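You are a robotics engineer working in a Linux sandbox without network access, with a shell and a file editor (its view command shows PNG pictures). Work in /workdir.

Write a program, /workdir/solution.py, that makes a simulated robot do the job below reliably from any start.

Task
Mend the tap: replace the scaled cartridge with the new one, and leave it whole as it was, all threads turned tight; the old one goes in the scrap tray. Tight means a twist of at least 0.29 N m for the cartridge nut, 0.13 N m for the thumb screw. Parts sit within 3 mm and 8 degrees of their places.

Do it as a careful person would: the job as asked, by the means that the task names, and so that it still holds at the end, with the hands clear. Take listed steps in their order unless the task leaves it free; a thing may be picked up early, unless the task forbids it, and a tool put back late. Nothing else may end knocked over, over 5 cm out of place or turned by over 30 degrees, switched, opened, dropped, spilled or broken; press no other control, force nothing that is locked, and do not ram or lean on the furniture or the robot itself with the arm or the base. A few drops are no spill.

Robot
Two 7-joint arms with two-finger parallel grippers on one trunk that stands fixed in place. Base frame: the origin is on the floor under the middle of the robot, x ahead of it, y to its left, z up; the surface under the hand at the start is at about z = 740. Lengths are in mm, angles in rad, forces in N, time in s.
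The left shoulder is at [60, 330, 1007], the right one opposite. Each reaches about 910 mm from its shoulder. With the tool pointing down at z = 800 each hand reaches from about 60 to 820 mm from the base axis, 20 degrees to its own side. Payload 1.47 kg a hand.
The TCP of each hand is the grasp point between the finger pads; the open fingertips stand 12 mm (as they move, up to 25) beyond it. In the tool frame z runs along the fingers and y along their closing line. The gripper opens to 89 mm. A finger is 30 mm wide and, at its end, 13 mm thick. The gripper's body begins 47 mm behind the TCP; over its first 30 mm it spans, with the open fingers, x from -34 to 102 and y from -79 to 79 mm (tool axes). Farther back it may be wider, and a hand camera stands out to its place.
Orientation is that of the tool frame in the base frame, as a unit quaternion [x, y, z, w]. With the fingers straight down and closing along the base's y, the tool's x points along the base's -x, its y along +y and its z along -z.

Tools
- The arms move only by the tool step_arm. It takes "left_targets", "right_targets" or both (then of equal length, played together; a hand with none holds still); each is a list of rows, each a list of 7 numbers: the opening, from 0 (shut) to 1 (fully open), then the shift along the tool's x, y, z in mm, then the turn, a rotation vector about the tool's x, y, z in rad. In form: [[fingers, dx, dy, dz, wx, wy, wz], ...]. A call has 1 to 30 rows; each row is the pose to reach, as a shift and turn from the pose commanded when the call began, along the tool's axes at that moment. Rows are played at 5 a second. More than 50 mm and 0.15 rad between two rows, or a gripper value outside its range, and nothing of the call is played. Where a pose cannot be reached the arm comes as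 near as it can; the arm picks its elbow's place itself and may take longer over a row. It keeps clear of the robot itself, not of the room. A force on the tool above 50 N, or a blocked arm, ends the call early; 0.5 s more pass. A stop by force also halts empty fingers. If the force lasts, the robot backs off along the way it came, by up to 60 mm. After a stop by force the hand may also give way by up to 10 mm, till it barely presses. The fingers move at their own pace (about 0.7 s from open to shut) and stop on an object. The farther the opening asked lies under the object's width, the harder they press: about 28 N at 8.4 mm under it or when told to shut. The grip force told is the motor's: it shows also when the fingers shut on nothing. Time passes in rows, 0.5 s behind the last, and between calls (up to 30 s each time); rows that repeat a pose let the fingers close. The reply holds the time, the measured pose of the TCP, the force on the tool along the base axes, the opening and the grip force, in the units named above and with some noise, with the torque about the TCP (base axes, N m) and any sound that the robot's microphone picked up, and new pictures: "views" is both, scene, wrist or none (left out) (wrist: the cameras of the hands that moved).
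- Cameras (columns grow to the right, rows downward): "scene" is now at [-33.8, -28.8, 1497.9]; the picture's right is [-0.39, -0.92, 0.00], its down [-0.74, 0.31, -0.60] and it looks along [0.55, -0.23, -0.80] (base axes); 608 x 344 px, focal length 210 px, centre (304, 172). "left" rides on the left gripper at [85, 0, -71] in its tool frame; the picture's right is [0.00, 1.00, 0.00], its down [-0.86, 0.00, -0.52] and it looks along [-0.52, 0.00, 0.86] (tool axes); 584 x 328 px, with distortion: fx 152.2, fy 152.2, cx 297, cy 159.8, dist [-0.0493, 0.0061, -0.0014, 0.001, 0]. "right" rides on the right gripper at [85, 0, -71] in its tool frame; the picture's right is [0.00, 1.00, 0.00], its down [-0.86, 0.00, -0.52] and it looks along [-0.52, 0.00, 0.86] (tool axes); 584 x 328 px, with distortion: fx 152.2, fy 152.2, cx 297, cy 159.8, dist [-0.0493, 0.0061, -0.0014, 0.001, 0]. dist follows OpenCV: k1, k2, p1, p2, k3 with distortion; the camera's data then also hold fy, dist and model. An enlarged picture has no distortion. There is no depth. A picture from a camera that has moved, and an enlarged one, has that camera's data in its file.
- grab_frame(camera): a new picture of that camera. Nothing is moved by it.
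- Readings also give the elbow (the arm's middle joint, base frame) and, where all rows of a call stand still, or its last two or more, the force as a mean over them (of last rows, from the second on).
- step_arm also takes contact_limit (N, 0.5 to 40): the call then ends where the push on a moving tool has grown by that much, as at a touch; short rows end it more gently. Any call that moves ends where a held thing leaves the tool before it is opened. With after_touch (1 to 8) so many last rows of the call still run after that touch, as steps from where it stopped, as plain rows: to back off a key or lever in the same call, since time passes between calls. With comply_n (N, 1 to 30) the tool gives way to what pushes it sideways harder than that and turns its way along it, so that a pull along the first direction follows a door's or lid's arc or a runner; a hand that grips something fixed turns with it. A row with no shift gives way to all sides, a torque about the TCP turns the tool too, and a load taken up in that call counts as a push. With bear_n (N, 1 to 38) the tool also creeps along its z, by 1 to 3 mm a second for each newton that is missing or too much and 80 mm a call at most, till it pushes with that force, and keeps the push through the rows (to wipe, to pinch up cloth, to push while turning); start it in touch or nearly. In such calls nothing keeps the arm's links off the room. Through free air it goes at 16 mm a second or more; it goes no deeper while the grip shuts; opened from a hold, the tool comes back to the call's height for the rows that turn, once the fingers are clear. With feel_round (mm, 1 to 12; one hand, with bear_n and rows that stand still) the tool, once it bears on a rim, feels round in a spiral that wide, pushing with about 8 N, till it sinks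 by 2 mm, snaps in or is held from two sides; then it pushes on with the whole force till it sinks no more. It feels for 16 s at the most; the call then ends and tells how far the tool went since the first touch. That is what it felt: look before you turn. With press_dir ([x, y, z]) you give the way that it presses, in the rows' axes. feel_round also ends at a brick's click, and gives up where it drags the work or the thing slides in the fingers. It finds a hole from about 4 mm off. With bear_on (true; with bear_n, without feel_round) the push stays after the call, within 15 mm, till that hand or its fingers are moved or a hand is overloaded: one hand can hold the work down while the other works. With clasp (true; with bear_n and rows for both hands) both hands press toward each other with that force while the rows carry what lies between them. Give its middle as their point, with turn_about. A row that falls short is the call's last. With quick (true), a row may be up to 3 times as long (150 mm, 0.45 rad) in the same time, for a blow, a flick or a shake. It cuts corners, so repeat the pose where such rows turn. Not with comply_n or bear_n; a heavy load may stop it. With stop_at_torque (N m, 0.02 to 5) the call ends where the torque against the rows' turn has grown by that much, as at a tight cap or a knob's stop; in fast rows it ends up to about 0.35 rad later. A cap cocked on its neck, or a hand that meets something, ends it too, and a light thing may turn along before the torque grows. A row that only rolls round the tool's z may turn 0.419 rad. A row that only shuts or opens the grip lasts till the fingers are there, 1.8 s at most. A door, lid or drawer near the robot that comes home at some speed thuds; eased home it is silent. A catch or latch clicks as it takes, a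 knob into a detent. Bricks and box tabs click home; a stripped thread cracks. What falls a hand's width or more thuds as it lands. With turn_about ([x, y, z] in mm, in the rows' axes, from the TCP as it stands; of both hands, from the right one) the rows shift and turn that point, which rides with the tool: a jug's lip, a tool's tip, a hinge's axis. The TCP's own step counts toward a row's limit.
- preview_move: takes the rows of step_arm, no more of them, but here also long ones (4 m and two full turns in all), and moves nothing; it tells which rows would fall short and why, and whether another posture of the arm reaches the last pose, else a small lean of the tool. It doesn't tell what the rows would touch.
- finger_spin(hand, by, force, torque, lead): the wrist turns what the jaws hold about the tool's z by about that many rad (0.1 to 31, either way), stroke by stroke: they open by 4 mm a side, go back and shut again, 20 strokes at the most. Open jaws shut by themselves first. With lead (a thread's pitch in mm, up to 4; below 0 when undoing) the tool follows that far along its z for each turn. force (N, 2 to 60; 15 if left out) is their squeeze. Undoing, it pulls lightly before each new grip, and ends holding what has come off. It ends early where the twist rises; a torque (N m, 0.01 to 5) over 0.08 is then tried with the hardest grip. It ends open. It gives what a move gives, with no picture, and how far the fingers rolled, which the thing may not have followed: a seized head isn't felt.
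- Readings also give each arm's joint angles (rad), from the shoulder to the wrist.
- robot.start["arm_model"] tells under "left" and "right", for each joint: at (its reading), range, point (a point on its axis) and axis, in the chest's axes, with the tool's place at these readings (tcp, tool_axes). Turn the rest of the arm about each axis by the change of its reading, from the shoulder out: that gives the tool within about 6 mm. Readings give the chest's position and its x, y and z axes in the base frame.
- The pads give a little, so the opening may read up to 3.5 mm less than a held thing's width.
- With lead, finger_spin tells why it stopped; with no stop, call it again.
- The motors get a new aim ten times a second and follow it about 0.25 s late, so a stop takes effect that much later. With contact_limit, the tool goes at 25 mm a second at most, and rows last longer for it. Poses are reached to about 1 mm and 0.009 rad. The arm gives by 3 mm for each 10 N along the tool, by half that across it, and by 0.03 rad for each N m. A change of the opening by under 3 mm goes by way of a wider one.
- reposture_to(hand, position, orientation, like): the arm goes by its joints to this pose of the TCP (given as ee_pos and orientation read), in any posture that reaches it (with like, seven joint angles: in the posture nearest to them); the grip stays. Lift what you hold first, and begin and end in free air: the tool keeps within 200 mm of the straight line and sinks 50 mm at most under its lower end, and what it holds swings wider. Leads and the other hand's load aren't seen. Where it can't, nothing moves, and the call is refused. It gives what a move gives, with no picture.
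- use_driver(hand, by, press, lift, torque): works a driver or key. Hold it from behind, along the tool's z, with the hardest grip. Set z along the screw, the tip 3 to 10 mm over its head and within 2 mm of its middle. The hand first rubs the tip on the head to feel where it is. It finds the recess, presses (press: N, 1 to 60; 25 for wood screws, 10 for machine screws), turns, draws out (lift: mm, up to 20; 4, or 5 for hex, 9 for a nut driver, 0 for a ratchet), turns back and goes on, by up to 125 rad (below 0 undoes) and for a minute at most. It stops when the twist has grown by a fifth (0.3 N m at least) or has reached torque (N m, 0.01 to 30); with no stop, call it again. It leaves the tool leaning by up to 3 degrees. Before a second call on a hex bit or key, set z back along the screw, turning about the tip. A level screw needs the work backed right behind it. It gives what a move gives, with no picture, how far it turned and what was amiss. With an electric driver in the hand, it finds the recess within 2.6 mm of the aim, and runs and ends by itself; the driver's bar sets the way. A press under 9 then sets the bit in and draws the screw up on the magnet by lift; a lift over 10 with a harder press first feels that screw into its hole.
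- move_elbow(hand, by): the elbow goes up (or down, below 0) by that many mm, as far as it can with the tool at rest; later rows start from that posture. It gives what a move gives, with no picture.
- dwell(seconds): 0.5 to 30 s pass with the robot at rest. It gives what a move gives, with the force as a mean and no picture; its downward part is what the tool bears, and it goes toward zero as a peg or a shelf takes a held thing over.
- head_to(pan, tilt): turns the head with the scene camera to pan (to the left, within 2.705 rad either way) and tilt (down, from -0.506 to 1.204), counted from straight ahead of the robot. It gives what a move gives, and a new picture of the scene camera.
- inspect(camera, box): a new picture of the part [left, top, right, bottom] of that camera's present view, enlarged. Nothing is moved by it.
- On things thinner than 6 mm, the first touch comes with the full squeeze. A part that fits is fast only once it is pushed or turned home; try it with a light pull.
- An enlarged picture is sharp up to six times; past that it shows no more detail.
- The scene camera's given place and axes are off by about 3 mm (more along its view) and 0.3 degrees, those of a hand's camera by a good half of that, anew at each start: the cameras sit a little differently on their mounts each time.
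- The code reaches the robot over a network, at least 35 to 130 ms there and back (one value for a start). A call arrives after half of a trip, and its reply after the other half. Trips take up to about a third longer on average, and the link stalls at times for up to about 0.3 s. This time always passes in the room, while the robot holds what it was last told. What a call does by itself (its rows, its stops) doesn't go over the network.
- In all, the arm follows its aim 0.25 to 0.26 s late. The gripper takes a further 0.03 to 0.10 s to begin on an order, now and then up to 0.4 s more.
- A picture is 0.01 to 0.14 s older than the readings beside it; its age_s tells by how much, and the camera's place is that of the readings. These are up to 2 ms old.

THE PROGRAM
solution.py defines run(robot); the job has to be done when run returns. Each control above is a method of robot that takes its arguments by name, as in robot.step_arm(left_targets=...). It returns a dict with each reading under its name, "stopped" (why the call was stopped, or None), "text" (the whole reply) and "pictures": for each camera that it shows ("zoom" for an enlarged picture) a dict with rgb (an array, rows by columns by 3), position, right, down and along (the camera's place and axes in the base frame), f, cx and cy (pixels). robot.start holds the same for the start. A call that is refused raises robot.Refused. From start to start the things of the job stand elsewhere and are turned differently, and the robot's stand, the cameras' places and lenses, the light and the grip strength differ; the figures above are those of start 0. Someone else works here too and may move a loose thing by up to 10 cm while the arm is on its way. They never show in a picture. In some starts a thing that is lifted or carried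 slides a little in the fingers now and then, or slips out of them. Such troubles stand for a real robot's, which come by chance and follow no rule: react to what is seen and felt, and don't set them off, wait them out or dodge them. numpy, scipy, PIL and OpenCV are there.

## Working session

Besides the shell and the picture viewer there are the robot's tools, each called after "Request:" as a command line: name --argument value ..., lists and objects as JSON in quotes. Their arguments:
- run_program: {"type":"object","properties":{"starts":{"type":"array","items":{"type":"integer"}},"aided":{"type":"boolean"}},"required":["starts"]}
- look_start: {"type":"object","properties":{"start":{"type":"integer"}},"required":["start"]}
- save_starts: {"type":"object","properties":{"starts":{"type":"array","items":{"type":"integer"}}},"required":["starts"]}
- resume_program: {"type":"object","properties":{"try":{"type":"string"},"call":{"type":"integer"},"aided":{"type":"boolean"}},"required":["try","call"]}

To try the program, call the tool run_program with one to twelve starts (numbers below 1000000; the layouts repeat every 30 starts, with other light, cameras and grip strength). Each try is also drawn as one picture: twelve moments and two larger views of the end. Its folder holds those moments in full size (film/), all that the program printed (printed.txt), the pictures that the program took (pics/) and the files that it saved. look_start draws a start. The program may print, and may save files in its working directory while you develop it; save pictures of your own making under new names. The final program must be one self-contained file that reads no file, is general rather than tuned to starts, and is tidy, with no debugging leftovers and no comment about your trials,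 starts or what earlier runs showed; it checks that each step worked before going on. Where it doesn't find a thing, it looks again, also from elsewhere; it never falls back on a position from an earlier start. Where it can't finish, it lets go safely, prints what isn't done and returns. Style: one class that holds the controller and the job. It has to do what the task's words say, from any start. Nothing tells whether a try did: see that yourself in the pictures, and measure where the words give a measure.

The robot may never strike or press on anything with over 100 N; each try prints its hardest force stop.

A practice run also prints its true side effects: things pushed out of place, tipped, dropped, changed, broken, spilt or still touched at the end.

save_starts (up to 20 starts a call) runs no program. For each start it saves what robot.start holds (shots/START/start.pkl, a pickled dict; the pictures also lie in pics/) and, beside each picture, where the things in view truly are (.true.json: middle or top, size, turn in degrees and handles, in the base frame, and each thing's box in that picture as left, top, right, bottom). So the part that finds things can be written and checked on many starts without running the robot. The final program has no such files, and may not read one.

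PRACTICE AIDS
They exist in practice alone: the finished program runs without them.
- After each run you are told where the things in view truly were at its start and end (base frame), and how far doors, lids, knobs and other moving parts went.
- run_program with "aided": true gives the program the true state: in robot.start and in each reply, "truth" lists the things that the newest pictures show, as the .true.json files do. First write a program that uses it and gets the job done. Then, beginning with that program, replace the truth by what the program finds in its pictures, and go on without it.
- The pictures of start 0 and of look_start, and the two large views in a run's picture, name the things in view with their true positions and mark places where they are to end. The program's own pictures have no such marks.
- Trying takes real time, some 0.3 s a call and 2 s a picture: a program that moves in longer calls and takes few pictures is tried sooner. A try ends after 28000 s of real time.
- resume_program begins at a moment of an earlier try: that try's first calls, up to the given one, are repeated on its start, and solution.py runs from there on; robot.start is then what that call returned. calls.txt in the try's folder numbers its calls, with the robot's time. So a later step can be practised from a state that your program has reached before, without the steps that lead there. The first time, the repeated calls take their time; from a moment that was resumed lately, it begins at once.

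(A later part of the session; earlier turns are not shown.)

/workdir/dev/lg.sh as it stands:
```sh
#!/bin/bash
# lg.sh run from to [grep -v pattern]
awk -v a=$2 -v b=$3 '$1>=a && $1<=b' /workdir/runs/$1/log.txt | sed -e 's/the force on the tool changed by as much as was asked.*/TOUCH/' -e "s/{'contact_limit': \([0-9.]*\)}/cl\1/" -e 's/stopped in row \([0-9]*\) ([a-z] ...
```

Request:
run_program --starts '[2021,2023,2012,121,122,123,124,125,126,127,128,129]' --aided true

```text
start 2021: the program ran to its end; ended at 744 s after 386 calls; force stops 0; side effects: none; picture: runs/037_start2021/film.png
truly, at the start (base frame, mm): new cartridge middle [399.0, 387.0, 773.0], turned -96.0 degrees; tap lever middle [463.0, 0.0, 873.0], turned -90.0 degrees; cover dome middle [497.0, 0.0, 846.0], turned -90.0 degrees; thumb screw middle [497.0, 0.0, 881.0], turned -90.0 degrees; scrap top [506.0, -224.0, 744.0], turned -99.0 degrees; mixer tap middle [462.0, 0.0, 790.0], turned -90.0 degrees; scrap tray middle [506.0, -224.0, 755.0], turned -99.0 degrees; tap kit board middle [450.0, 260.0, 754.0], turned -60.0 degrees
truly, at the end (base frame, mm): new cartridge middle [496.0, 1.0, 848.0], turned -90.0 degrees; tap lever middle [463.0, 0.0, 873.0], turned -90.0 degrees; cover dome middle [497.0, 0.0, 846.0], turned -90.0 degrees; thumb screw middle [497.0, 0.0, 881.0], turned 85.0 degrees; scaled cartridge middle [505.0, -226.0, 777.0], turned -93.0 degrees; scrap top [506.0, -224.0, 744.0], turned -99.0 degrees; clip pack middle [412.0, 590.0, 749.0], turned -86.0 degrees; brown site box right inner wall middle [404.0, 699.0, 741.0], turned to 0.0 degrees (shut 90.0, open 0.0); brown site box right wall top middle [404.0, 728.0, 741.0], turned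 to 0.0 degrees (shut 90.0, open 0.0); olive pack middle [522.0, 590.0, 749.0], turned -86.0 degrees; brown site box right front ear middle [322.0, 762.0, 741.0], turned to -0.0 degrees (shut 90.0, open 0.0); brown site box right outer wall middle [404.0, 757.0, 741.0], turned to 0.0 degrees (shut 90.0, open 0.0)
truly, parts that move: brown site box right inner wall turns from 90 (shut) to 0 (open) degrees: 0 at the start, 0 to 0 on the way, 0 at the end; brown site box right wall top turns from 90 (shut) to 0 (open) degrees: 0 at the start, 0 to 0 on the way, 0 at the end; brown site box right front ear turns from 90 (shut) to 0 (open) degrees: -0 at the start, -0 to -0 on the way, -0 at the end; brown site box right outer wall turns from 90 (shut) to 0 (open) degrees: 0 at the start, 0 to 0 on the way, 0 at the end; brown site box right back ear turns from 90 (shut) to 0 (open) degrees: 0 at the start, 0 to 0 on the way, 0 at the end; brown site box right lid wing turns from 90 (shut) to 0 (open) degrees: 0 at the start, 0 to 0 on the way, 0 at the end
Trying to fit the cartridge nut: the cartridge nut slipped out of the fingers.
The tap is mended.
t 744 cpu 91 pics 77

start 2023: the program ran to its end; ended at 648 s after 357 calls; force stops 0; side effects: none; picture: runs/037_start2023/film.png
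truly, at the start (base frame, mm): new cartridge middle [470.0, 218.0, 787.0], turned 74.0 degrees; tap lever middle [563.0, -100.0, 873.0], turned -90.0 degrees; cover dome middle [597.0, -100.0, 846.0], turned -90.0 degrees; thumb screw middle [597.0, -100.0, 881.0], turned -90.0 degrees; scrap top [605.0, -295.0, 744.0], turned -83.0 degrees; scrap tray middle [605.0, -295.0, 755.0], turned -83.0 degrees; mixer tap middle [562.0, -100.0, 790.0], turned -90.0 degrees; tap kit board middle [506.0, 174.0, 754.0], turned -106.0 degrees
truly, at the end (base frame, mm): new cartridge middle [596.0, -99.0, 848.0], turned -90.0 degrees; tap lever middle [563.0, -97.0, 873.0], turned -93.0 degrees; cover dome middle [597.0, -100.0, 846.0], turned -90.0 degrees; thumb screw middle [597.0, -100.0, 881.0], turned 117.0 degrees; scaled cartridge middle [607.0, -297.0, 777.0], turned -82.0 degrees; scrap top [605.0, -295.0, 744.0], turned -83.0 degrees; brown site box right front ear middle [422.0, 662.0, 741.0], turned to -0.0 degrees (shut 90.0, open 0.0); clip pack middle [512.0, 490.0, 749.0], turned -86.0 degrees; brown site box right inner wall middle [504.0, 599.0, 741.0], turned to 0.0 degrees (shut 90.0, open 0.0); brown site box right wall top middle [504.0, 628.0, 741.0], turned to 0.0 degrees (shut 90.0, open 0.0); brown site box right outer wall middle [504.0, 657.0, 741.0], turned to 0.0 degrees (shut 90.0, open 0.0); brown site box front wall middle [421.0, 780.0, 741.0], turned to 0.0 degrees (shut 90.0, open 0.0)
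truly, parts that move: brown site box right front ear turns from 90 (shut) to 0 (open) degrees: -0 at the start, -0 to -0 on the way, -0 at the end; brown site box right inner wall turns from 90 (shut) to 0 (open) degrees: 0 at the start, 0 to 0 on the way, 0 at the end; brown site box right wall top turns from 90 (shut) to 0 (open) degrees: 0 at the start, 0 to 0 on the way, 0 at the end; brown site box right outer wall turns from 90 (shut) to 0 (open) degrees: 0 at the start, 0 to 0 on the way, 0 at the end; brown site box front wall turns from 90 (shut) to 0 (open) degrees: 0 at the start, 0 to 0 on the way, 0 at the end
The tap is mended.
t 648 cpu 62 pics 65

start 2012: the program ran to its end; ended at 739 s after 386 calls; force stops 0; side effects: none; picture: runs/037_start2012/film.png
truly, at the start (base frame, mm): new cartridge middle [312.0, 196.0, 773.0], turned 42.0 degrees; tap lever middle [413.0, 50.0, 873.0], turned -90.0 degrees; cover dome middle [447.0, 50.0, 846.0], turned -90.0 degrees; thumb screw middle [447.0, 50.0, 881.0], turned -90.0 degrees; scrap top [462.0, -140.0, 744.0], turned -104.0 degrees; mixer tap middle [412.0, 50.0, 790.0], turned -90.0 degrees; tap kit board middle [343.0, 322.0, 754.0], turned -102.0 degrees; scrap tray middle [462.0, -140.0, 755.0], turned -104.0 degrees; tap leaflet middle [654.0, -3.0, 873.0], turned -85.0 degrees
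truly, at the end (base frame, mm): new cartridge middle [446.0, 50.0, 848.0], turned -91.0 degrees; tap lever middle [413.0, 51.0, 873.0], turned -91.0 degrees; cover dome middle [447.0, 50.0, 846.0], turned -89.0 degrees; thumb screw middle [447.0, 50.0, 881.0], turned -174.0 degrees; scaled cartridge middle [461.0, -142.0, 777.0], turned -83.0 degrees; scrap top [462.0, -140.0, 744.0], turned -104.0 degrees; clip pack middle [362.0, 640.0, 749.0], turned -86.0 degrees; olive pack middle [472.0, 640.0, 749.0], turned -86.0 degrees; brown site box right inner wall middle [354.0, 749.0, 741.0], turned to 0.0 degrees (shut 90.0, open 0.0); tap kit board middle [343.0, 322.0, 754.0], turned -102.0 degrees; brown site box right wall top middle [354.0, 778.0, 741.0], turned to 0.0 degrees (shut 90.0, open 0.0); brown site box right outer wall middle [354.0, 807.0, 741.0], turned to 0.0 degrees (shut 90.0, open 0.0); brown site box right front ear middle [272.0, 812.0, 741.0], turned to -0.0 degrees (shut 90.0, open 0.0)
truly, parts that move: brown site box right inner wall turns from 90 (shut) to 0 (open) degrees: 0 at the start, 0 to 0 on the way, 0 at the end; brown site box right wall top turns from 90 (shut) to 0 (open) degrees: 0 at the start, 0 to 0 on the way, 0 at the end; brown site box right outer wall turns from 90 (shut) to 0 (open) degrees: 0 at the start, 0 to 0 on the way, 0 at the end; brown site box right front ear turns from 90 (shut) to 0 (open) degrees: -0 at the start, -0 to -0 on the way, -0 at the end
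Trying to fit the new cartridge: the new cartridge slipped out of the fingers.
The tap is mended.
t 739 cpu 87 pics 71

start 121: the program ran to its end; ended at 662 s after 353 calls; force stops 0; side effects: none; picture: runs/037_start121/film.png
truly, at the start (base frame, mm): new cartridge middle [623.0, 206.0, 787.0], turned -179.0 degrees; tap lever middle [613.0, -50.0, 873.0], turned -90.0 degrees; cover dome middle [647.0, -50.0, 846.0], turned -90.0 degrees; thumb screw middle [647.0, -50.0, 881.0], turned -90.0 degrees; scrap top [671.0, -237.0, 744.0], turned -107.0 degrees; tap kit board middle [605.0, 182.0, 754.0], turned -60.0 degrees; mixer tap middle [612.0, -50.0, 790.0], turned -90.0 degrees
truly, at the end (base frame, mm): new cartridge middle [646.0, -50.0, 848.0], turned -89.0 degrees; tap lever middle [614.0, -53.0, 873.0], turned -85.0 degrees; cover dome middle [647.0, -50.0, 846.0], turned -90.0 degrees; thumb screw middle [647.0, -50.0, 881.0], turned 141.0 degrees; scaled cartridge middle [674.0, -237.0, 777.0], turned -98.0 degrees; scrap top [671.0, -237.0, 744.0], turned -107.0 degrees; brown site box right front ear middle [473.0, 712.0, 741.0], turned to -0.0 degrees (shut 90.0, open 0.0); clip pack middle [562.0, 540.0, 749.0], turned -86.0 degrees
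truly, parts that move: brown site box right front ear turns from 90 (shut) to 0 (open) degrees: -0 at the start, -0 to -0 on the way, -0 at the end
The tap is mended.
t 662 cpu 68 pics 65

start 122: the program ran to its end; ended at 698 s after 363 calls; force stops 0; side effects: none; picture: runs/037_start122/film.png
truly, at the start (base frame, mm): new cartridge middle [312.0, 196.0, 773.0], turned 42.0 degrees; tap lever middle [413.0, 50.0, 873.0], turned -90.0 degrees; cover dome middle [447.0, 50.0, 846.0], turned -90.0 degrees; thumb screw middle [447.0, 50.0, 881.0], turned -90.0 degrees; scrap top [462.0, -140.0, 744.0], turned -104.0 degrees; tap kit board middle [343.0, 322.0, 754.0], turned -102.0 degrees; mixer tap middle [412.0, 50.0, 790.0], turned -90.0 degrees; scrap tray middle [462.0, -140.0, 755.0], turned -104.0 degrees; tap leaflet middle [654.0, -3.0, 873.0], turned -85.0 degrees
truly, at the end (base frame, mm): new cartridge middle [446.0, 50.0, 848.0], turned -89.0 degrees; tap lever middle [413.0, 50.0, 873.0], turned -89.0 degrees; cover dome middle [447.0, 50.0, 846.0], turned -90.0 degrees; thumb screw middle [447.0, 50.0, 881.0], turned -161.0 degrees; scaled cartridge middle [461.0, -141.0, 777.0], turned -75.0 degrees; scrap top [462.0, -140.0, 744.0], turned -104.0 degrees; clip pack middle [362.0, 640.0, 749.0], turned -86.0 degrees; olive pack middle [472.0, 640.0, 749.0], turned -86.0 degrees; brown site box right inner wall middle [354.0, 749.0, 741.0], turned to 0.0 degrees (shut 90.0, open 0.0); tap kit board middle [343.0, 322.0, 754.0], turned -102.0 degrees; brown site box right wall top middle [354.0, 778.0, 741.0], turned to 0.0 degrees (shut 90.0, open 0.0); brown site box right outer wall middle [354.0, 807.0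, 741.0], turned to 0.0 degrees (shut 90.0, open 0.0); brown site box right front ear middle [272.0, 812.0, 741.0], turned to -0.0 degrees (shut 90.0, open 0.0)
truly, parts that move: brown site box right inner wall turns from 90 (shut) to 0 (open) degrees: 0 at the start, 0 to 0 on the way, 0 at the end; brown site box right wall top turns from 90 (shut) to 0 (open) degrees: 0 at the start, 0 to 0 on the way, 0 at the end; brown site box right outer wall turns from 90 (shut) to 0 (open) degrees: 0 at the start, 0 to 0 on the way, 0 at the end; brown site box right front ear turns from 90 (shut) to 0 (open) degrees: -0 at the start, -0 to -0 on the way, -0 at the end
The tap is mended.
t 698 cpu 63 pics 64

start 123: the program ran to its end; ended at 655 s after 360 calls; force stops 0; side effects: none; picture: runs/037_start123/film.png
truly, at the start (base frame, mm): new cartridge middle [602.0, 245.0, 787.0], turned 38.0 degrees; tap lever middle [563.0, 0.0, 873.0], turned -90.0 degrees; cover dome middle [597.0, 0.0, 846.0], turned -90.0 degrees; thumb screw middle [597.0, 0.0, 881.0], turned -90.0 degrees; scrap top [664.0, -163.0, 744.0], turned -97.0 degrees; mixer tap middle [562.0, 0.0, 790.0], turned -90.0 degrees
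truly, at the end (base frame, mm): new cartridge middle [596.0, 0.0, 848.0], turned -87.0 degrees; tap lever middle [563.0, -1.0, 873.0], turned -87.0 degrees; cover dome middle [597.0, 0.0, 846.0], turned -90.0 degrees; thumb screw middle [597.0, 0.0, 881.0], turned 99.0 degrees; scaled cartridge middle [667.0, -162.0, 777.0], turned -90.0 degrees; scrap top [664.0, -163.0, 744.0], turned -97.0 degrees; clip pack middle [512.0, 590.0, 749.0], turned -86.0 degrees; brown site box right front ear middle [422.0, 762.0, 741.0], turned to -0.0 degrees (shut 90.0, open 0.0); brown site box right inner wall middle [504.0, 699.0, 741.0], turned to 0.0 degrees (shut 90.0, open 0.0)
truly, parts that move: brown site box right front ear turns from 90 (shut) to 0 (open) degrees: -0 at the start, -0 to -0 on the way, -0 at the end; brown site box right inner wall turns from 90 (shut) to 0 (open) degrees: 0 at the start, 0 to 0 on the way, 0 at the end; brown site box right wall top turns from 90 (shut) to 0 (open) degrees: 0 at the start, 0 to 0 on the way, 0 at the end
The tap is mended.
t 654 cpu 62 pics 65

start 124: the program ran to its end; ended at 654 s after 347 calls; force stops 0; side effects: none; picture: runs/037_start124/film.png
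truly, at the start (base frame, mm): new cartridge middle [667.0, 213.0, 787.0], turned 147.0 degrees; tap lever middle [563.0, -100.0, 873.0], turned -90.0 degrees; cover dome middle [597.0, -100.0, 846.0], turned -90.0 degrees; thumb screw middle [597.0, -100.0, 881.0], turned -90.0 degrees; scrap top [635.0, -350.0, 744.0], turned -82.0 degrees; mixer tap middle [562.0, -100.0, 790.0], turned -90.0 degrees; scrap tray middle [635.0, -350.0, 755.0], turned -82.0 degrees
truly, at the end (base frame, mm): new cartridge middle [596.0, -100.0, 848.0], turned -89.0 degrees; tap lever middle [563.0, -102.0, 873.0], turned -86.0 degrees; cover dome middle [597.0, -99.0, 846.0], turned -91.0 degrees; thumb screw middle [597.0, -99.0, 881.0], turned 134.0 degrees; scaled cartridge middle [636.0, -352.0, 777.0], turned -86.0 degrees; scrap top [635.0, -350.0, 744.0], turned -82.0 degrees; brown site box right front ear middle [422.0, 662.0, 741.0], turned to -0.0 degrees (shut 90.0, open 0.0); clip pack middle [512.0, 490.0, 749.0], turned -86.0 degrees; brown site box right inner wall middle [504.0, 599.0, 741.0], turned to 0.0 degrees (shut 90.0, open 0.0); brown site box right wall top middle [504.0, 628.0, 741.0], turned to 0.0 degrees (shut 90.0, open 0.0); brown site box right outer wall middle [504.0, 657.0, 741.0], turned to 0.0 degrees (shut 90.0, open 0.0); brown site box front wall middle [421.0, 780.0, 741.0], turned to 0.0 degrees (shut 90.0, open 0.0)
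truly, parts that move: brown site box right front ear turns from 90 (shut) to 0 (open) degrees: -0 at the start, -0 to -0 on the way, -0 at the end; brown site box right inner wall turns from 90 (shut) to 0 (open) degrees: 0 at the start, 0 to 0 on the way, 0 at the end; brown site box right wall top turns from 90 (shut) to 0 (open) degrees: 0 at the start, 0 to 0 on the way, 0 at the end; brown site box right outer wall turns from 90 (shut) to 0 (open) degrees: 0 at the start, 0 to 0 on the way, 0 at the end; brown site box front wall turns from 90 (shut) to 0 (open) degrees: 0 at the start, 0 to 0 on the way, 0 at the end
The tap is mended.
t 654 cpu 64 pics 65

start 125: the program ran to its end; ended at 666 s after 375 calls; force stops 0; side effects: none; picture: runs/037_start125/film.png
truly, at the start (base frame, mm): new cartridge middle [384.0, 208.0, 787.0], turned -156.0 degrees; tap lever middle [413.0, -50.0, 873.0], turned -90.0 degrees; cover dome middle [447.0, -50.0, 846.0], turned -90.0 degrees; thumb screw middle [447.0, -50.0, 881.0], turned -90.0 degrees; scrap top [493.0, -294.0, 744.0], turned -73.0 degrees; mixer tap middle [412.0, -50.0, 790.0], turned -90.0 degrees; tap kit board middle [414.0, 238.0, 754.0], turned -101.0 degrees; scrap tray middle [493.0, -294.0, 755.0], turned -73.0 degrees; tap leaflet middle [700.0, -87.0, 873.0], turned -89.0 degrees
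truly, at the end (base frame, mm): new cartridge middle [446.0, -50.0, 848.0], turned -88.0 degrees; tap lever middle [414.0, -51.0, 873.0], turned -88.0 degrees; cover dome middle [447.0, -50.0, 846.0], turned -90.0 degrees; thumb screw middle [447.0, -50.0, 881.0], turned 78.0 degrees; scaled cartridge middle [493.0, -294.0, 777.0], turned -81.0 degrees; scrap top [493.0, -294.0, 744.0], turned -73.0 degrees; clip pack middle [362.0, 540.0, 749.0], turned -86.0 degrees; brown site box right inner wall middle [354.0, 649.0, 741.0], turned to 0.0 degrees (shut 90.0, open 0.0); brown site box right wall top middle [354.0, 678.0, 741.0], turned to 0.0 degrees (shut 90.0, open 0.0); olive pack middle [472.0, 540.0, 749.0], turned -86.0 degrees; brown site box right front ear middle [272.0, 712.0, 741.0], turned to -0.0 degrees (shut 90.0, open 0.0); brown site box right outer wall middle [354.0, 707.0, 741.0], turned to 0.0 degrees (shut 90.0, open 0.0); brown site box right back ear middle [435.0, 712.0, 741.0], turned to 0.0 degrees (shut 90.0, open 0.0)
truly, parts that move: brown site box right inner wall turns from 90 (shut) to 0 (open) degrees: 0 at the start, 0 to 0 on the way, 0 at the end; brown site box right wall top turns from 90 (shut) to 0 (open) degrees: 0 at the start, 0 to 0 on the way, 0 at the end; brown site box right front ear turns from 90 (shut) to 0 (open) degrees: -0 at the start, -0 to -0 on the way, -0 at the end; brown site box right outer wall turns from 90 (shut) to 0 (open) degrees: 0 at the start, 0 to 0 on the way, 0 at the end; brown site box right back ear turns from 90 (shut) to 0 (open) degrees: 0 at the start, 0 to 0 on the way, 0 at the end
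The tap is mended.
t 666 cpu 63 pics 65

start 126: the program ran to its end; ended at 861 s after 448 calls; force stops 1, the hardest at 50 N; side effects: none; picture: runs/037_start126/film.png
truly, at the start (base frame, mm): new cartridge middle [505.0, 321.0, 787.0], turned -82.0 degrees; tap lever middle [563.0, 0.0, 873.0], turned -90.0 degrees; cover dome middle [597.0, 0.0, 846.0], turned -90.0 degrees; scrap top [640.0, -239.0, 744.0], turned -105.0 degrees; mixer tap middle [562.0, 0.0, 790.0], turned -90.0 degrees; scrap tray middle [640.0, -239.0, 755.0], turned -105.0 degrees; tap kit board middle [501.0, 240.0, 754.0], turned -92.0 degrees
truly, at the end (base frame, mm): new cartridge middle [596.0, 0.0, 848.0], turned -89.0 degrees; tap lever middle [563.0, 2.0, 873.0], turned -94.0 degrees; cover dome middle [597.0, 0.0, 846.0], turned -90.0 degrees; thumb screw middle [597.0, 0.0, 881.0], turned -106.0 degrees; scaled cartridge middle [640.0, -239.0, 777.0], turned -96.0 degrees; scrap top [640.0, -239.0, 744.0], turned -105.0 degrees; clip pack middle [512.0, 590.0, 749.0], turned -86.0 degrees; brown site box right front ear middle [422.0, 762.0, 741.0], turned to -0.0 degrees (shut 90.0, open 0.0); brown site box right inner wall middle [504.0, 699.0, 741.0], turned to 0.0 degrees (shut 90.0, open 0.0)
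truly, parts that move: brown site box right front ear turns from 90 (shut) to 0 (open) degrees: -0 at the start, -0 to -0 on the way, -0 at the end; brown site box right inner wall turns from 90 (shut) to 0 (open) degrees: 0 at the start, 0 to 0 on the way, 0 at the end; brown site box right wall top turns from 90 (shut) to 0 (open) degrees: 0 at the start, 0 to 0 on the way, 0 at the end; brown site box right back ear turns from 90 (shut) to 0 (open) degrees: 0 at the start, 0 to 0 on the way, 0 at the end; brown site box right lid wing turns from 90 (shut) to 0 (open) degrees: 0 at the start, 0 to 0 on the way, 0 at the end; brown site box right outer wall turns from 90 (shut) to 0 (open) degrees: 0 at the start, 0 to 0 on the way, 0 at the end; brown site box back wall turns from 90 (shut) to 0 (open) degrees: -0 at the start, -0 to -0 on the way, -0 at the end; brown site box lid turns from 90 (shut) to 0 (open) degrees: -0 at the start, -0 to -0 on the way, -0 at the end
Trying to fasten the lever with the thumb screw: the thumb screw slipped out of the fingers.
Trying to fasten the lever with the thumb screw: the thumb screw slipped out of the fingers.
The tap is mended.
t 860 cpu 123 pics 103

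start 127: the program ran to its end; ended at 802 s after 415 calls; force stops 0; side effects: none; picture: runs/037_start127/film.png
truly, at the start (base frame, mm): new cartridge middle [514.0, 343.0, 773.0], turned -147.0 degrees; tap lever middle [463.0, -50.0, 873.0], turned -90.0 degrees; cover dome middle [497.0, -50.0, 846.0], turned -90.0 degrees; thumb screw middle [497.0, -50.0, 881.0], turned -90.0 degrees; scrap top [505.0, -248.0, 744.0], turned -115.0 degrees; tap kit board middle [445.0, 173.0, 754.0], turned -82.0 degrees; mixer tap middle [462.0, -50.0, 790.0], turned -90.0 degrees; scrap tray middle [505.0, -248.0, 755.0], turned -115.0 degrees
truly, at the end (base frame, mm): new cartridge middle [496.0, -49.0, 848.0], turned -90.0 degrees; tap lever middle [463.0, -49.0, 873.0], turned -91.0 degrees; cover dome middle [497.0, -50.0, 846.0], turned -107.0 degrees; thumb screw middle [497.0, -50.0, 881.0], turned 130.0 degrees; scaled cartridge middle [504.0, -246.0, 777.0], turned -96.0 degrees; scrap top [505.0, -248.0, 744.0], turned -115.0 degrees; clip pack middle [412.0, 540.0, 749.0], turned -86.0 degrees; brown site box right inner wall middle [404.0, 649.0, 741.0], turned to 0.0 degrees (shut 90.0, open 0.0); brown site box right front ear middle [323.0, 712.0, 741.0], turned to -0.0 degrees (shut 90.0, open 0.0); brown site box right wall top middle [404.0, 678.0, 741.0], turned to 0.0 degrees (shut 90.0, open 0.0); brown site box right outer wall middle [404.0, 707.0, 741.0], turned to 0.0 degrees (shut 90.0, open 0.0); olive pack middle [522.0, 540.0, 749.0], turned -86.0 degrees; brown site box right back ear middle [485.0, 712.0, 741.0], turned to 0.0 degrees (shut 90.0, open 0.0)
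truly, parts that move: brown site box right inner wall turns from 90 (shut) to 0 (open) degrees: 0 at the start, 0 to 0 on the way, 0 at the end; brown site box right front ear turns from 90 (shut) to 0 (open) degrees: -0 at the start, -0 to -0 on the way, -0 at the end; brown site box right wall top turns from 90 (shut) to 0 (open) degrees: 0 at the start, 0 to 0 on the way, 0 at the end; brown site box right outer wall turns from 90 (shut) to 0 (open) degrees: 0 at the start, 0 to 0 on the way, 0 at the end; brown site box right back ear turns from 90 (shut) to 0 (open) degrees: 0 at the start, 0 to 0 on the way, 0 at the end; brown site box right lid wing turns from 90 (shut) to 0 (open) degrees: 0 at the start, 0 to 0 on the way, 0 at the end
Trying to fit the cover dome: the cover dome slipped out of the fingers.
The tap is mended.
t 802 cpu 102 pics 83

start 128: the program ran to its end; ended at 675 s after 364 calls; force stops 0; side effects: none; picture: runs/037_start128/film.png
truly, at the start (base frame, mm): new cartridge middle [515.0, 375.0, 773.0], turned 94.0 degrees; tap lever middle [413.0, 0.0, 873.0], turned -90.0 degrees; cover dome middle [447.0, 0.0, 846.0], turned -90.0 degrees; thumb screw middle [447.0, 0.0, 881.0], turned -90.0 degrees; scrap top [474.0, -159.0, 744.0], turned -94.0 degrees; scrap tray middle [474.0, -159.0, 755.0], turned -94.0 degrees; mixer tap middle [412.0, 0.0, 790.0], turned -90.0 degrees; tap leaflet middle [664.0, -43.0, 873.0], turned -96.0 degrees; tap kit board middle [377.0, 265.0, 754.0], turned -103.0 degrees
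truly, at the end (base frame, mm): new cartridge middle [446.0, 0.0, 848.0], turned -92.0 degrees; tap lever middle [413.0, 1.0, 873.0], turned -92.0 degrees; cover dome middle [447.0, 0.0, 846.0], turned -89.0 degrees; thumb screw middle [447.0, 0.0, 881.0], turned 171.0 degrees; scaled cartridge middle [474.0, -160.0, 777.0], turned -85.0 degrees; scrap top [474.0, -159.0, 744.0], turned -94.0 degrees; clip pack middle [362.0, 590.0, 749.0], turned -86.0 degrees; brown site box right inner wall middle [354.0, 699.0, 741.0], turned to 0.0 degrees (shut 90.0, open 0.0); olive pack middle [472.0, 590.0, 749.0], turned -86.0 degrees; brown site box right wall top middle [354.0, 728.0, 741.0], turned to 0.0 degrees (shut 90.0, open 0.0); brown site box right front ear middle [273.0, 762.0, 741.0], turned to -0.0 degrees (shut 90.0, open 0.0); brown site box right outer wall middle [354.0, 757.0, 741.0], turned to 0.0 degrees (shut 90.0, open 0.0); brown site box right back ear middle [435.0, 762.0, 741.0], turned to 0.0 degrees (shut 90.0, open 0.0)
truly, parts that move: brown site box right inner wall turns from 90 (shut) to 0 (open) degrees: 0 at the start, 0 to 0 on the way, 0 at the end; brown site box right wall top turns from 90 (shut) to 0 (open) degrees: 0 at the start, 0 to 0 on the way, 0 at the end; brown site box right front ear turns from 90 (shut) to 0 (open) degrees: -0 at the start, -0 to -0 on the way, -0 at the end; brown site box right outer wall turns from 90 (shut) to 0 (open) degrees: 0 at the start, 0 to 0 on the way, 0 at the end; brown site box right back ear turns from 90 (shut) to 0 (open) degrees: 0 at the start, 0 to 0 on the way, 0 at the end; brown site box right lid wing turns from 90 (shut) to 0 (open) degrees: 0 at the start, 0 to 0 on the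 way, 0 at the end
The tap is mended.
t 675 cpu 64 pics 64

start 129: the program ran to its end; ended at 678 s after 369 calls; force stops 0; side effects: none; picture: runs/037_start129/film.png
truly, at the start (base frame, mm): new cartridge middle [388.0, 299.0, 787.0], turned -10.0 degrees; tap lever middle [463.0, 0.0, 873.0], turned -90.0 degrees; cover dome middle [497.0, 0.0, 846.0], turned -90.0 degrees; thumb screw middle [497.0, 0.0, 881.0], turned -90.0 degrees; scrap top [566.0, -233.0, 744.0], turned -58.0 degrees; mixer tap middle [462.0, 0.0, 790.0], turned -90.0 degrees; scrap tray middle [566.0, -233.0, 755.0], turned -58.0 degrees; tap kit board middle [444.0, 282.0, 754.0], turned -66.0 degrees
truly, at the end (base frame, mm): new cartridge middle [496.0, 0.0, 848.0], turned -90.0 degrees; tap lever middle [463.0, 0.0, 873.0], turned -90.0 degrees; cover dome middle [497.0, 0.0, 846.0], turned -90.0 degrees; thumb screw middle [497.0, 0.0, 881.0], turned 147.0 degrees; scaled cartridge middle [564.0, -232.0, 777.0], turned -97.0 degrees; scrap top [566.0, -233.0, 744.0], turned -58.0 degrees; clip pack middle [412.0, 590.0, 749.0], turned -86.0 degrees; brown site box right inner wall middle [404.0, 699.0, 741.0], turned to 0.0 degrees (shut 90.0, open 0.0); brown site box right wall top middle [404.0, 728.0, 741.0], turned to 0.0 degrees (shut 90.0, open 0.0); olive pack middle [522.0, 590.0, 749.0], turned -86.0 degrees; brown site box right front ear middle [322.0, 762.0, 741.0], turned to -0.0 degrees (shut 90.0, open 0.0); brown site box right outer wall middle [404.0, 757.0, 741.0], turned to 0.0 degrees (shut 90.0, open 0.0)
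truly, parts that move: brown site box right inner wall turns from 90 (shut) to 0 (open) degrees: 0 at the start, 0 to 0 on the way, 0 at the end; brown site box right wall top turns from 90 (shut) to 0 (open) degrees: 0 at the start, 0 to 0 on the way, 0 at the end; brown site box right front ear turns from 90 (shut) to 0 (open) degrees: -0 at the start, -0 to -0 on the way, -0 at the end; brown site box right outer wall turns from 90 (shut) to 0 (open) degrees: 0 at the start, 0 to 0 on the way, 0 at the end; brown site box right back ear turns from 90 (shut) to 0 (open) degrees: 0 at the start, 0 to 0 on the way, 0 at the end
The tap is mended.
t 678 cpu 66 pics 68
```

```bash
cd /workdir; grep -n "force on the tool\|above\|stopped" runs/037_start126/log.txt | grep -v "changed by as much" | cut -c1-260 | head; grep -n "slipped" runs/037_start126/log.txt | cut -c1-200 | head -3; ls runs/036_start2021/film | head -20; ls runs/036_start2021/pics | tail -60 | tr '\n' ' '
```

```text
443: 500   . 13 l [596.9   0.4 859.4] t0.00 y2.08 [ 0.5  0.6  0.1  1.4 -0.1  1.1 -0.5] F [1.1, 0.3, 0.8] Mz -0.34 w 44.8 27.6 {'bear_n': 4, 'stop_at_torque': 0.2505} stopped in row 10 (left hand): the torque grew by the amount asked; the commanded pose is now 
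572: 611    . 18 l [556.3  66.9 851.1] t0.00 y4.97 [ 0.8  0.5 -0.4  1.8  0.2  0.9  2.2] F [-0.3, -0.3, -0.2] Mz 0.01 w 0.1 23.3  stopped in row 17 (left hand): the held thing left the tool; the commanded pose is now the measured  {'stopped in row 17 (left hand
635: 688     . 2 l [569.6 412.2 766.3] t1.00 y3.29 [-1.   0.6  0.8  2.4 -3.   0.7  2.6] F [-0.8, -1.0, 2.3] Mz -0.1 w 21.5 27.5 {'contact_limit': 4} stopped in row 2 (left hand): the force on the tool passed its limit at 50 N (the readings are from  {'stops so
727: 783    . 3 l [596.9   0.6 910.2] t0.01 y4.99 [ 0.9  0.6 -0.5  1.4  0.3  1.2  2.2] F [-0.2, -0.4, 1.6] Mz 0.01 w 21.7 28.4 {'bear_n': 8, 'feel_round': 2} stopped in row 3 (left hand): it sank and bears again, or is held from two sides; the commanded pose {
757: 834    . 13 l [597.2   0.3 907.1] t0.00 y1.01 [ 0.2  0.6  0.4  1.4 -0.3  1.2 -1.4] F [0.0, -0.4, 3.1] Mz -0.26 w 21.7 27.9 {'bear_n': 4, 'stop_at_torque': 0.1785} stopped in row 12 (left hand): the torque grew by the amount asked; the commanded pose is no
573: 611   ! insert RuntimeError('the thumb screw slipped out of the fingers')
574: 611  ! put_on RuntimeError('the thumb screw slipped out of the fingers')
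575: 611 ! fasten_lever RuntimeError('the thumb screw slipped out of the fingers')
00_0s.png
01_25s.png
02_50s.png
03_96s.png
04_127s.png
05_153s.png
06_197s.png
07_231s.png
08_287s.png
09_362s.png
10_430s.png
11_517s.png
192_zoom.json 192_zoom.png 195_zoom.json 195_zoom.png 197_zoom.json 197_zoom.png 199_zoom.json 199_zoom.png 201_zoom.json 201_zoom.png 213_zoom.json 213_zoom.png 215_zoom.json 215_zoom.png 222_zoom.json 222_zoom.png 224_zoom.json 224_zoom.png 226_zoom.json 226_zoom.png 229_zoom.json 229_zoom.png 231_zoom.json 231_zoom.png 238_zoom.json 238_zoom.png 242_zoom.json 242_zoom.png 244_zoom.json 244_zoom.png 246_zoom.json 246_zoom.png 254_zoom.json 254_zoom.png 256_zoom.json 256_zoom.png 258_zoom.json 258_zoom.png 265_zoom.json 265_zoom.png 269_zoom.json 269_zoom.png 271_zoom.json 271_zoom.png 274_zoom.json 274_zoom.png 275_zoom.json 275_zoom.png 276_zoom.json 276_zoom.png 277_zoom.json 277_zoom.png 278_zoom.json 278_zoom.png 279_zoom.json 279_zoom.png 283_zoom.json 283_zoom.png 285_zoom.json 285_zoom.png 
```

```bash
cd /workdir; W=220 dev/lg.sh 037_start126 600 740
```

```text
 601 . 15 l [464.7 172.4 822.7] t0.00 y2.59 [0.6 0.1 -0.2 2.4 0. 0.7 -0.2] F [0.4, -0.2, 0.1] Mz -0.01 w 88.6 0.1 
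 601 spot screw [v71] 1 [([460.8 170.1 755.3] ln0.00 x0.00 z2.03) 0.68] ERR[-0.2 0.2 -1.2] t0/0 dyaw 94 0.5s
 601 < examine [([460.8 170.1 755.3] ln0.00 x0.00 z2.03) 0.68] ERR[-0.2 0.2 -1.2] t0/0 dyaw 94
 601 < locate ([460.8 170.1 755.3] ln0.00 x0.00 z2.03) ERR[-0.2 0.2 -1.2] t0/0 dyaw 94
 601 > pick_up l screw ([460.8 170.1 755.3] ln0.00 x0.00 z2.03)
 603 . 3 l [458.7 168.6 813.7] t0.00 y2.59 [0.6 0.1 -0.2 2.4 0. 0.6 -0.2] F [0.0, 0.8, -0.2] Mz 0.02 w 37.4 0.1 
 605 . 4 l [459.5 168.7 796.1] t0.00 y2.59 [0.6 0.2 -0.2 2.4 0.1 0.6 -0.2] F [-0.7, -0.2, -0.3] Mz 0.0 w 37.4 0.1 cl5 
 606 . 1 l [459.6 168.8 796.3] t0.01 y2.59 [0.6 0.2 -0.2 2.4 0.1 0.6 -0.2] F [0.4, 0.6, 0.3] Mz -0.01 w 21.4 27.8 
 606 > way_out l ([460.4 169.7 798.7] ln3.14 x-0.55 z-0.28)
 606 > lift l
 607 . 4 l [460.3 168.4 818.8] t0.01 y2.59 [0.6 0.1 -0.2 2.4 0.1 0.6 -0.2] F [-0.2, -0.7, -0.5] Mz -0.01 w 21.4 27.7 cl35 
 607 > insert l screw
 611 . 18 l [556.3 66.9 851.1] t0.00 y4.97 [0.8 0.5 -0.4 1.8 0.2 0.9 2.2] F [-0.3, -0.3, -0.2] Mz 0.01 w 0.1 23.3 r17 the held thing left the tool; the commanded pose is now the measured {'stopped in row 17 (left hand)':
 611 ! insert RuntimeError('the thumb screw slipped out of the fingers')
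 611 ! put_on RuntimeError('the thumb screw slipped out of the fingers')
 611 ! fasten_lever RuntimeError('the thumb screw slipped out of the fingers')
 611 > make_safe l
 613 . 1 l [556.3 67.4 850.2] t0.01 y4.97 [0.8 0.5 -0.4 1.8 0.2 0.9 2.2] F [0.0, 0.2, -0.5] Mz 0.0 w 29.9 0.0 
 614 . 4 l [556. 66.8 889.7] t0.01 y4.97 [0.8 0.4 -0.4 1.8 0.2 1. 2.2] F [-0.6, 0.5, -0.8] Mz -0.01 w 29.9 0.1 
 614 > fasten_lever l
 614 > sits l lever
 620 . 25 l [597.1 1.1 923.7] t0.00 y-0.01 [0.4 0.6 0.3 1.3 -0.2 1.2 -2.5] F [-0.8, -0.8, -0.2] Mz -0.04 w 88.6 0.1 
 620 spot lever [v72] 2 [([597.5 -0.1 865.8] ln0.06 x3.13 z-2.78) 0.44] ERR[0. 1.1 0.2] t3/4 dyaw -1 0.5s
 620 < sits True 
 620 > put_on l screw
 620 > watch_tap l
 624 . 14 l [597.1 0.3 1009.3] t0.01 y2.58 [0.6 0.6 -0.1 1.1 0.1 1.5 -0.1] F [0.0, 1.2, -0.4] Mz 0.0 w 88.6 0.1 
 624 spot body [v73] 5 [([597.8 0. 739.4] ln0.00 x-3.14 z1.14) 0.64] 0.1s
 624 spot body [v73] 5 [([601. 0.3 739.4] ln0.00 x3.08 z-2.79) 0.29] 0.1s
 624 spot body [v73] 5 [([601.3 0.1 739.4] ln0.00 x-3.07 z2.62) 0.29] 0.1s
 624 spot body [v73] 5 [([601.4 -3.2 739.4] ln0.00 x2.95 z3.08) 0.20] 0.1s
 624 > locate l screw
 624 > watch_tap l
 626 . 3 l [597.8 -0.7 1010. ] t0.00 y2.58 [0.6 0.6 -0.1 1.1 0.1 1.5 -0. ] F [0.6, -1.4, -0.2] Mz 0.01 w 88.6 0.0 
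 626 spot body [v74] 5 [([597.8 -0.3 739.4] ln0.00 x-3.14 z1.91) 0.63] 0.1s
 626 spot body [v74] 5 [([601.2 -5.8 739.4] ln0.00 x3.06 z-2.40) 0.29] 0.1s
 626 spot body [v74] 5 [([603.1 -0.7 739.4] ln0.00 x-3.04 z3.09) 0.24] 0.1s
 626 spot body [v74] 5 [([607.2 -4.7 739.4] ln0.00 x2.93 z-3.02) 0.17] 0.1s
 626 > examine l screw ([597.4 0.1 870. ] ln0.00 x-3.14 z-2.91)
 628 . 5 l [597.9 -0.2 938. ] t0.00 y2.58 [0.6 0.6 -0.1 1.3 0.1 1.2 -0.1] F [-0.7, 0.4, -0.2] Mz 0.0 w 88.6 0.1 
 628 spot screw [v75] 1 [([603.8 2.3 869.9] ln0.00 x-3.14 z1.21) 0.16] ERR[106.8 -66.7 130.4] t0/180 dyaw 22 0.3s
 628 spot screw [v75] 134 [([579.7 -18.1 874. ] ln1.12 x1.59 z1.60) 0.20] ERR[82.4 -75.8 127.4] t64/180 dyaw -67 1.0s
 628 < examine [([579.7 -18.1 874. ] ln1.12 x1.59 z1.60) 0.20] ERR[82.4 -75.8 127.4] t64/180 dyaw -67
 632 . 12 l [576.8 19. 1038.5] t0.00 y3.14 [0.7 0.5 -0.2 1.2 0.1 1.5 0.5] F [0.4, -0.5, 1.0] Mz -0.01 w 88.6 0.1 
 632 spot screw [v77] 134 [([496.3 68.3 764.3] ln3.08 x3.14 z0.29) 0.55] ERR[0. -0.5 -0.1] t176/180 dyaw 21 1.2s
 632 spot screw [v78] 67 [([515.8 290.4 756.2] ln1.05 x3.14 z3.14) 0.01] ERR[8. 221.4 10.4] t60/180 dyaw 21 age 1 0.6s
 632 spot screw [v79] 134 [([503.9 356.9 762.9] ln2.31 x1.47 z-1.60) 0.12] ERR[6.7 278.6 2.5] t132/180 dyaw -73 age 2 1.0s
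 632 spot screw [v80] 67 [([497.2 330.4 756. ] ln1.04 x-0.60 z-0.59) 0.06] ERR[9.1 255.4 10.4] t59/180 dyaw 167 age 3 0.8s
 632 spot screw [v81] 134 [([497. 343.1 742. ] ln1.04 x-0.60 z-0.59) 0.11] ERR[8.9 268.1 -3.6] t59/180 dyaw 167 age 4 1.4s
 632 > examine l screw ([496.3 68.3 764.3] ln3.08 x3.14 z0.29)
 643 . 17 l [496.5 71.1 845.4] t0.00 y4.55 [0.8 0.3 -0.3 2.1 0.1 0.8 1.9] F [1.3, -0.5, 0.9] Mz -0.01 w 88.6 0.0 
 643 spot screw [v82] 1 [([495.9 68.5 764.3] ln3.08 x-3.13 z0.32) 0.53] ERR[-0.4 -0.2 -0.2] t176/180 dyaw 22 0.4s
 643 spot screw [v82] 67 [([497.2 68.9 764.3] ln3.13 x-3.14 z-2.86) 0.55] ERR[0.1 -0.1 -0.2] t179/180 dyaw 22 0.9s
 648 . 14 l [496.6 68.4 875.6] t0.00 y2.60 [0.6 0.2 -0.1 2. 0. 0.9 -0. ] F [0.4, 0.1, -1.3] Mz 0.0 w 88.6 0.1 
 648 any screw [v83 v82] [([497.1 69. 764.5] ln3.13 x2.81 z-2.89) 0.48] ERR[0. -0.1 0. ] t179/180 dyaw 3 4.7s
 648 < examine [([497.1 69. 764.5] ln3.13 x2.81 z-2.89) 0.48] ERR[0. -0.1 0. ] t179/180 dyaw 3
 648 < locate ([497.1 69. 764.5] ln3.13 x2.81 z-2.89) ERR[0. -0.1 0. ] t179/180 dyaw 3
 648 > pick_up l screw ([497.1 69. 764.5] ln3.13 x2.81 z-2.89)
 670 . 17 l [475.7 67.5 790.4] t0.60 y-0.00 [0.8 0.3 -0.3 2.4 -1.6 0.2 -1.1] F [0.7, -0.1, 0.5] Mz 0.02 w 28.5 0.0 
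 672 . 6 l [490.9 69.7 768.8] t0.60 y-0.00 [0.8 0.4 -0.3 2.3 -1.7 0.2 -1. ] F [0.5, -0.5, 0.6] Mz 0.02 w 28.5 0.6 cl5 r6 TOUCH
 673 . 1 l [490.9 69.6 771.6] t0.60 y-0.00 [0.8 0.4 -0.3 2.3 -1.7 0.2 -1. ] F [-0.7, -0.4, -0.7] Mz 0.0 w 28.5 0.0 
 674 . 1 l [490.8 69.5 771.7] t0.60 y-0.00 [0.8 0.4 -0.3 2.3 -1.7 0.2 -1. ] F [-0.1, 0.2, 0.5] Mz 0.03 w 21.5 27.7 
 674 > way_out l ([491.3 68.9 774.1] ln2.54 x3.14 z-0.00)
 674 > lift l
 676 . 4 l [491. 70. 792.2] t0.60 y-0.00 [0.8 0.3 -0.3 2.3 -1.5 0.2 -1.1] F [-0.4, 0.0, 0.2] Mz 0.0 w 21.5 27.7 cl35 
 676 > park l
 685 . 25 l [576.8 417.3 818.2] t0.96 y3.31 [-0.6 0.3 0.4 2.4 -3.1 0.4 3. ] F [-0.5, 0.0, -0.1] Mz -0.02 w 21.5 28.4 
 685 > is_bare l
 685 < is_bare True 
 685 > set_down l [597.4 420.1 739.4] 3.31 1.57
 687 . 6 l [576.8 416.1 790.1] t0.96 y3.30 [-0.8 0.4 0.6 2.4 -3. 0.5 2.8] F [-0.3, 1.2, 0.1] Mz 0.01 w 21.5 27.8 
 687 > in_hand l
 687 spot screw [v85] 1 [([582.8 416.2 784.2] ln1.59 x-1.36 z0.17) 0.44] ERR[-0.9 -0.7 2. ] t90/94 dyaw -85 0.2s
 687 spot screw [v85] 9 [([584.3 416.7 783.2] ln1.70 x-1.04 z0.16) 0.59] ERR[0.6 -0.2 -0.5] t97/94 dyaw -67 0.2s
 687 < in_hand 0.59 ([-1.4 0.6 10.1] ln0.47 x0.36 z0.00)ERR[0.6 -0.2 -0.5] t97/94 dyaw -67
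 688 . 2 l [569.6 412.2 766.3] t1.00 y3.29 [-1. 0.6 0.8 2.4 -3. 0.7 2.6] F [-0.8, -1.0, 2.3] Mz -0.1 w 21.5 27.5 cl4 r2 the force on the tool passed its limit at 50 N (the readings are from {'stops so far': '1, the harde
 690 . 11 l [569.4 413.3 766.3] t1.00 y3.29 [-1. 0.6 0.8 2.4 -3. 0.7 2.6] F [-0.9, 0.5, 1.2] Mz -0.01 w 21.5 28.3 cl2.5 r2 TOUCH
 690 > let_go l
 690 . 1 l [569.4 413. 766.2] t1.01 y3.29 [-1. 0.6 0.8 2.4 -3. 0.7 2.6] F [0.1, -0.5, 1.5] Mz -0.01 w 21.5 27.7 {'stops so far': '1, the hardest at 50 N'}
 691 . 1 l [569.2 413.5 766.4] t1.01 y3.29 [-1. 0.6 0.8 2.4 -3.1 0.7 2.6] F [1.4, -0.3, -0.3] Mz 0.02 w 35.3 0.1 {'stops so far': '1, the hardest at 50 N'}
 692 . 2 l [547.8 409.8 780.3] t1.01 y3.29 [-1.2 0.5 0.9 2.5 -3. 0.7 2.6] F [0.0, 0.7, 0.5] Mz -0.01 w 35.3 0.0 {'stops so far': '1, the hardest at 50 N'}
 692 > locate l screw
 692 > examine l screw ([585.1 418.2 752.4] ln1.66 x-1.16 z0.15)
 696 . 15 l [597. 420.2 803.6] t0.01 y3.29 [-0.8 0.6 0.8 1.9 -0.6 0.8 0.4] F [1.2, 0.2, -0.2] Mz -0.01 w 88.5 0.1 {'stops so far': '1, the hardest at 50 N'}
 696 spot screw [v86] 1 [([572.2 414.8 752.5] ln1.67 x-1.17 z0.13) 0.16] ERR[5.6 0.4 3.3] t95/56 dyaw -88 0.3s
 696 spot screw [v86] 67 [([569.9 413.9 740.6] ln0.94 x0.20 z0.17) 0.78] ERR[0.9 -0.4 -0.1] t54/56 dyaw -9 0.7s
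 700 . 12 l [579.5 414.4 843.9] t0.00 y1.36 [-1.2 0.7 1.1 1.9 -0.7 1. -1.4] F [0.2, 0.6, -0.2] Mz 0.01 w 88.5 0.0 {'stops so far': '1, the hardest at 50 N'}
 700 any screw [v87 v86] [([570.3 414. 740.3] ln0.92 x0.51 z0.17) 0.55] ERR[1.1 -0.3 -0.1] t52/56 dyaw 8 3.5s
 700 < examine [([570.3 414. 740.3] ln0.92 x0.51 z0.17) 0.55] ERR[1.1 -0.3 -0.1] t52/56 dyaw 8
 700 < locate ([570.3 414. 740.3] ln0.92 x0.51 z0.17) ERR[1.1 -0.3 -0.1] t52/56 dyaw 8
 700 > pick_up l screw ([570.3 414. 740.3] ln0.92 x0.51 z0.17)
 700 > unwind l
 708 . 19 l [484. 398. 1048.7] t0.01 y3.30 [-1.3 -0.4 1. 2. 0.3 1.4 -0.3] F [-0.3, -1.1, 0.0] Mz -0.03 w 38.3 0.1 {'stops so far': '1, the hardest at 50 N'}
 710 . move_elbow l [484.2 398.2 1048.9] t0.01 y3.30 [-1.2 -0.3 0.9 2. 0.3 1.4 -0.2] F [-1.0, 0.8, -0.2] Mz 0.03 w 38.3 0.0 {'hand': 'left', 'by': 300} {'OOR': 'row 1', 'stops so far': '1, the hardest at 50 N'}
 712 . reposture_to l [484.4 398.6 1049. ] t0.00 y3.31 [-0.2 -0.2 0. 2. 0. 1.3 0. ] F [-0.5, -0.5, 0.2] Mz -0.02 w 38.3 0.1 {'hand': 'left', 'position': [484.2, 398.2, 1048.9], 'orientation': [0.997, 0.081, 0.002, -0.002
 715 . 15 l [604.1 421.3 788.9] t0.60 y3.32 [-0.2 1.1 0. 0.9 -0. 1.8 0. ] F [-1.0, -0.2, -0.4] Mz -0.01 w 38.3 0.1 {'stops so far': '1, the hardest at 50 N'}
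 717 . 5 l [591.7 417.4 771.8] t0.60 y3.31 [-0.2 1. 0. 1.1 -0. 1.7 0. ] F [-0.1, 0.1, 0.2] Mz 0.0 w 38.3 0.0 cl5 {'stops so far': '1, the hardest at 50 N'}
 718 . 1 l [591.7 417.4 771.8] t0.60 y3.32 [-0.2 1. 0. 1.1 -0. 1.7 0. ] F [-0.2, -0.7, -0.2] Mz 0.0 w 22.6 27.8 {'stops so far': '1, the hardest at 50 N'}
 718 > way_out l ([591.6 417.6 774.5] ln2.54 x0.17 z-2.97)
 718 > lift l
 719 . 3 l [591.2 416.3 786.6] t0.60 y3.31 [-0.2 1. 0. 1.1 -0. 1.7 0. ] F [0.5, -0.4, 0.2] Mz 0.01 w 22.6 27.9 cl35 {'stops so far': '1, the hardest at 50 N'}
 719 > park l
 719 > put_in_socket l
 723 . 18 l [450.9 169.1 824.4] t0.31 y3.13 [0.1 -0. 0.3 2.6 -0.4 0.3 0.8] F [0.2, -0.1, 0.5] Mz -0.01 w 0.0 20.3 {'stops so far': '1, the hardest at 50 N'}
 723 ! put_in_socket RuntimeError('the thumb screw slipped out of the fingers')
 723 ! park RuntimeError('the thumb screw slipped out of the fingers')
 723 ! put_on RuntimeError('the thumb screw slipped out of the fingers')
 723 ! fasten_lever RuntimeError('the thumb screw slipped out of the fingers')
 723 > make_safe l
 724 . 1 l [450.8 169.2 824.4] t0.32 y3.13 [0.1 -0. 0.3 2.6 -0.5 0.2 0.8] F [1.1, 0.4, 0.3] Mz 0.01 w 30.1 0.1 {'stops so far': '1, the hardest at 50 N'}
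 726 . 5 l [436.5 168.6 860.5] t0.32 y3.13 [0.2 -0.2 0.3 2.7 -0.2 0.4 0.6] F [0.2, 0.3, -0.5] Mz -0.03 w 30.1 0.0 {'stops so far': '1, the hardest at 50 N'}
 726 > fasten_lever l
 726 > sits l lever
 731 . 23 l [596. 0.7 925.2] t0.00 y-0.00 [0.6 0.6 -0. 1.3 0. 1.2 -2.6] F [0.3, -0.1, 0.0] Mz 0.01 w 88.8 0.1 {'stops so far': '1, the hardest at 50 N'}
 731 spot lever [v88] 2 [([597.4 0.2 865.8] ln0.07 x3.13 z-2.91) 0.41] ERR[-0.1 1.4 -0.1] t4/4 dyaw -1 0.3s
 731 < sits True 
 731 > put_on l screw
 731 > watch_tap l
 735 . 14 l [597.7 1.1 1008.4] t0.00 y2.59 [0.8 0.6 -0.5 1.1 0.3 1.5 -0.1] F [-1.3, 0.7, -0.2] Mz 0.03 w 88.8 0.0 {'stops so far': '1, the hardest at 50 N'}
 735 spot body [v89] 5 [([597.5 -0.3 739.4] ln0.00 x-3.14 z1.31) 0.63] 0.1s
 735 spot body [v89] 5 [([600.5 -4.9 739.4] ln0.00 x3.07 z-1.69) 0.29] 0.1s
 735 spot body [v89] 5 [([601.2 -0.1 739.4] ln0.00 x-3.07 z-3.13) 0.27] 0.1s
 735 spot body [v89] 5 [([599.3 -3.1 739.4] ln0.00 x2.94 z2.76) 0.19] 0.1s
 735 > locate l screw
 735 > watch_tap l
 737 . 3 l [597.2 -0.2 1009.7] t0.00 y2.59 [0.8 0.6 -0.5 1.1 0.3 1.5 -0.1] F [-0.2, -0.1, 0.3] Mz -0.03 w 88.8 0.0 {'stops so far': '1, the hardest at 50 N'}
 737 spot body [v90] 5 [([597.5 -0.3 739.4] ln0.00 x3.14 z1.61) 0.63] 0.1s
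 737 spot body [v90] 5 [([599.6 -3.2 739.4] ln0.00 x3.09 z-3.10) 0.32] 0.1s
 737 spot body [v90] 5 [([601.3 -0.3 739.4] ln0.00 x-3.07 z3.11) 0.27] 0.1s
 737 spot body [v90] 5 [([599.3 -3.1 739.4] ln0.00 x2.93 z2.81) 0.19] 0.1s
 737 > examine l screw ([597.4 0.1 870. ] ln0.00 x-3.14 z-2.91)
 740 . 5 l [596.1 1.4 936.8] t0.00 y2.59 [0.9 0.6 -0.4 1.3 0.3 1.3 -0.1] F [-0.2, 0.0, 0.2] Mz -0.01 w 88.8 0.1 {'stops so far': '1, the hardest at 50 N'}
 740 spot screw [v91] 1 [([603. 2.8 869.9] ln0.00 x-3.14 z-3.04) 0.14] ERR[143. -167.2 113.4] t0/0 dyaw 160 age 1 0.2s
 740 spot screw [v91] 134 [([595.7 -9.1 883.1] ln0.56 x-0.10 z-0.24) 0.18] ERR[142.1 -180.7 124.7] t32/0 dyaw -25 age 1 1.1s
 740 < examine [([595.7 -9.1 883.1] ln0.56 x-0.10 z-0.24) 0.18] ERR[142.1 -180.7 124.7] t32/0 dyaw -25 age 1
```

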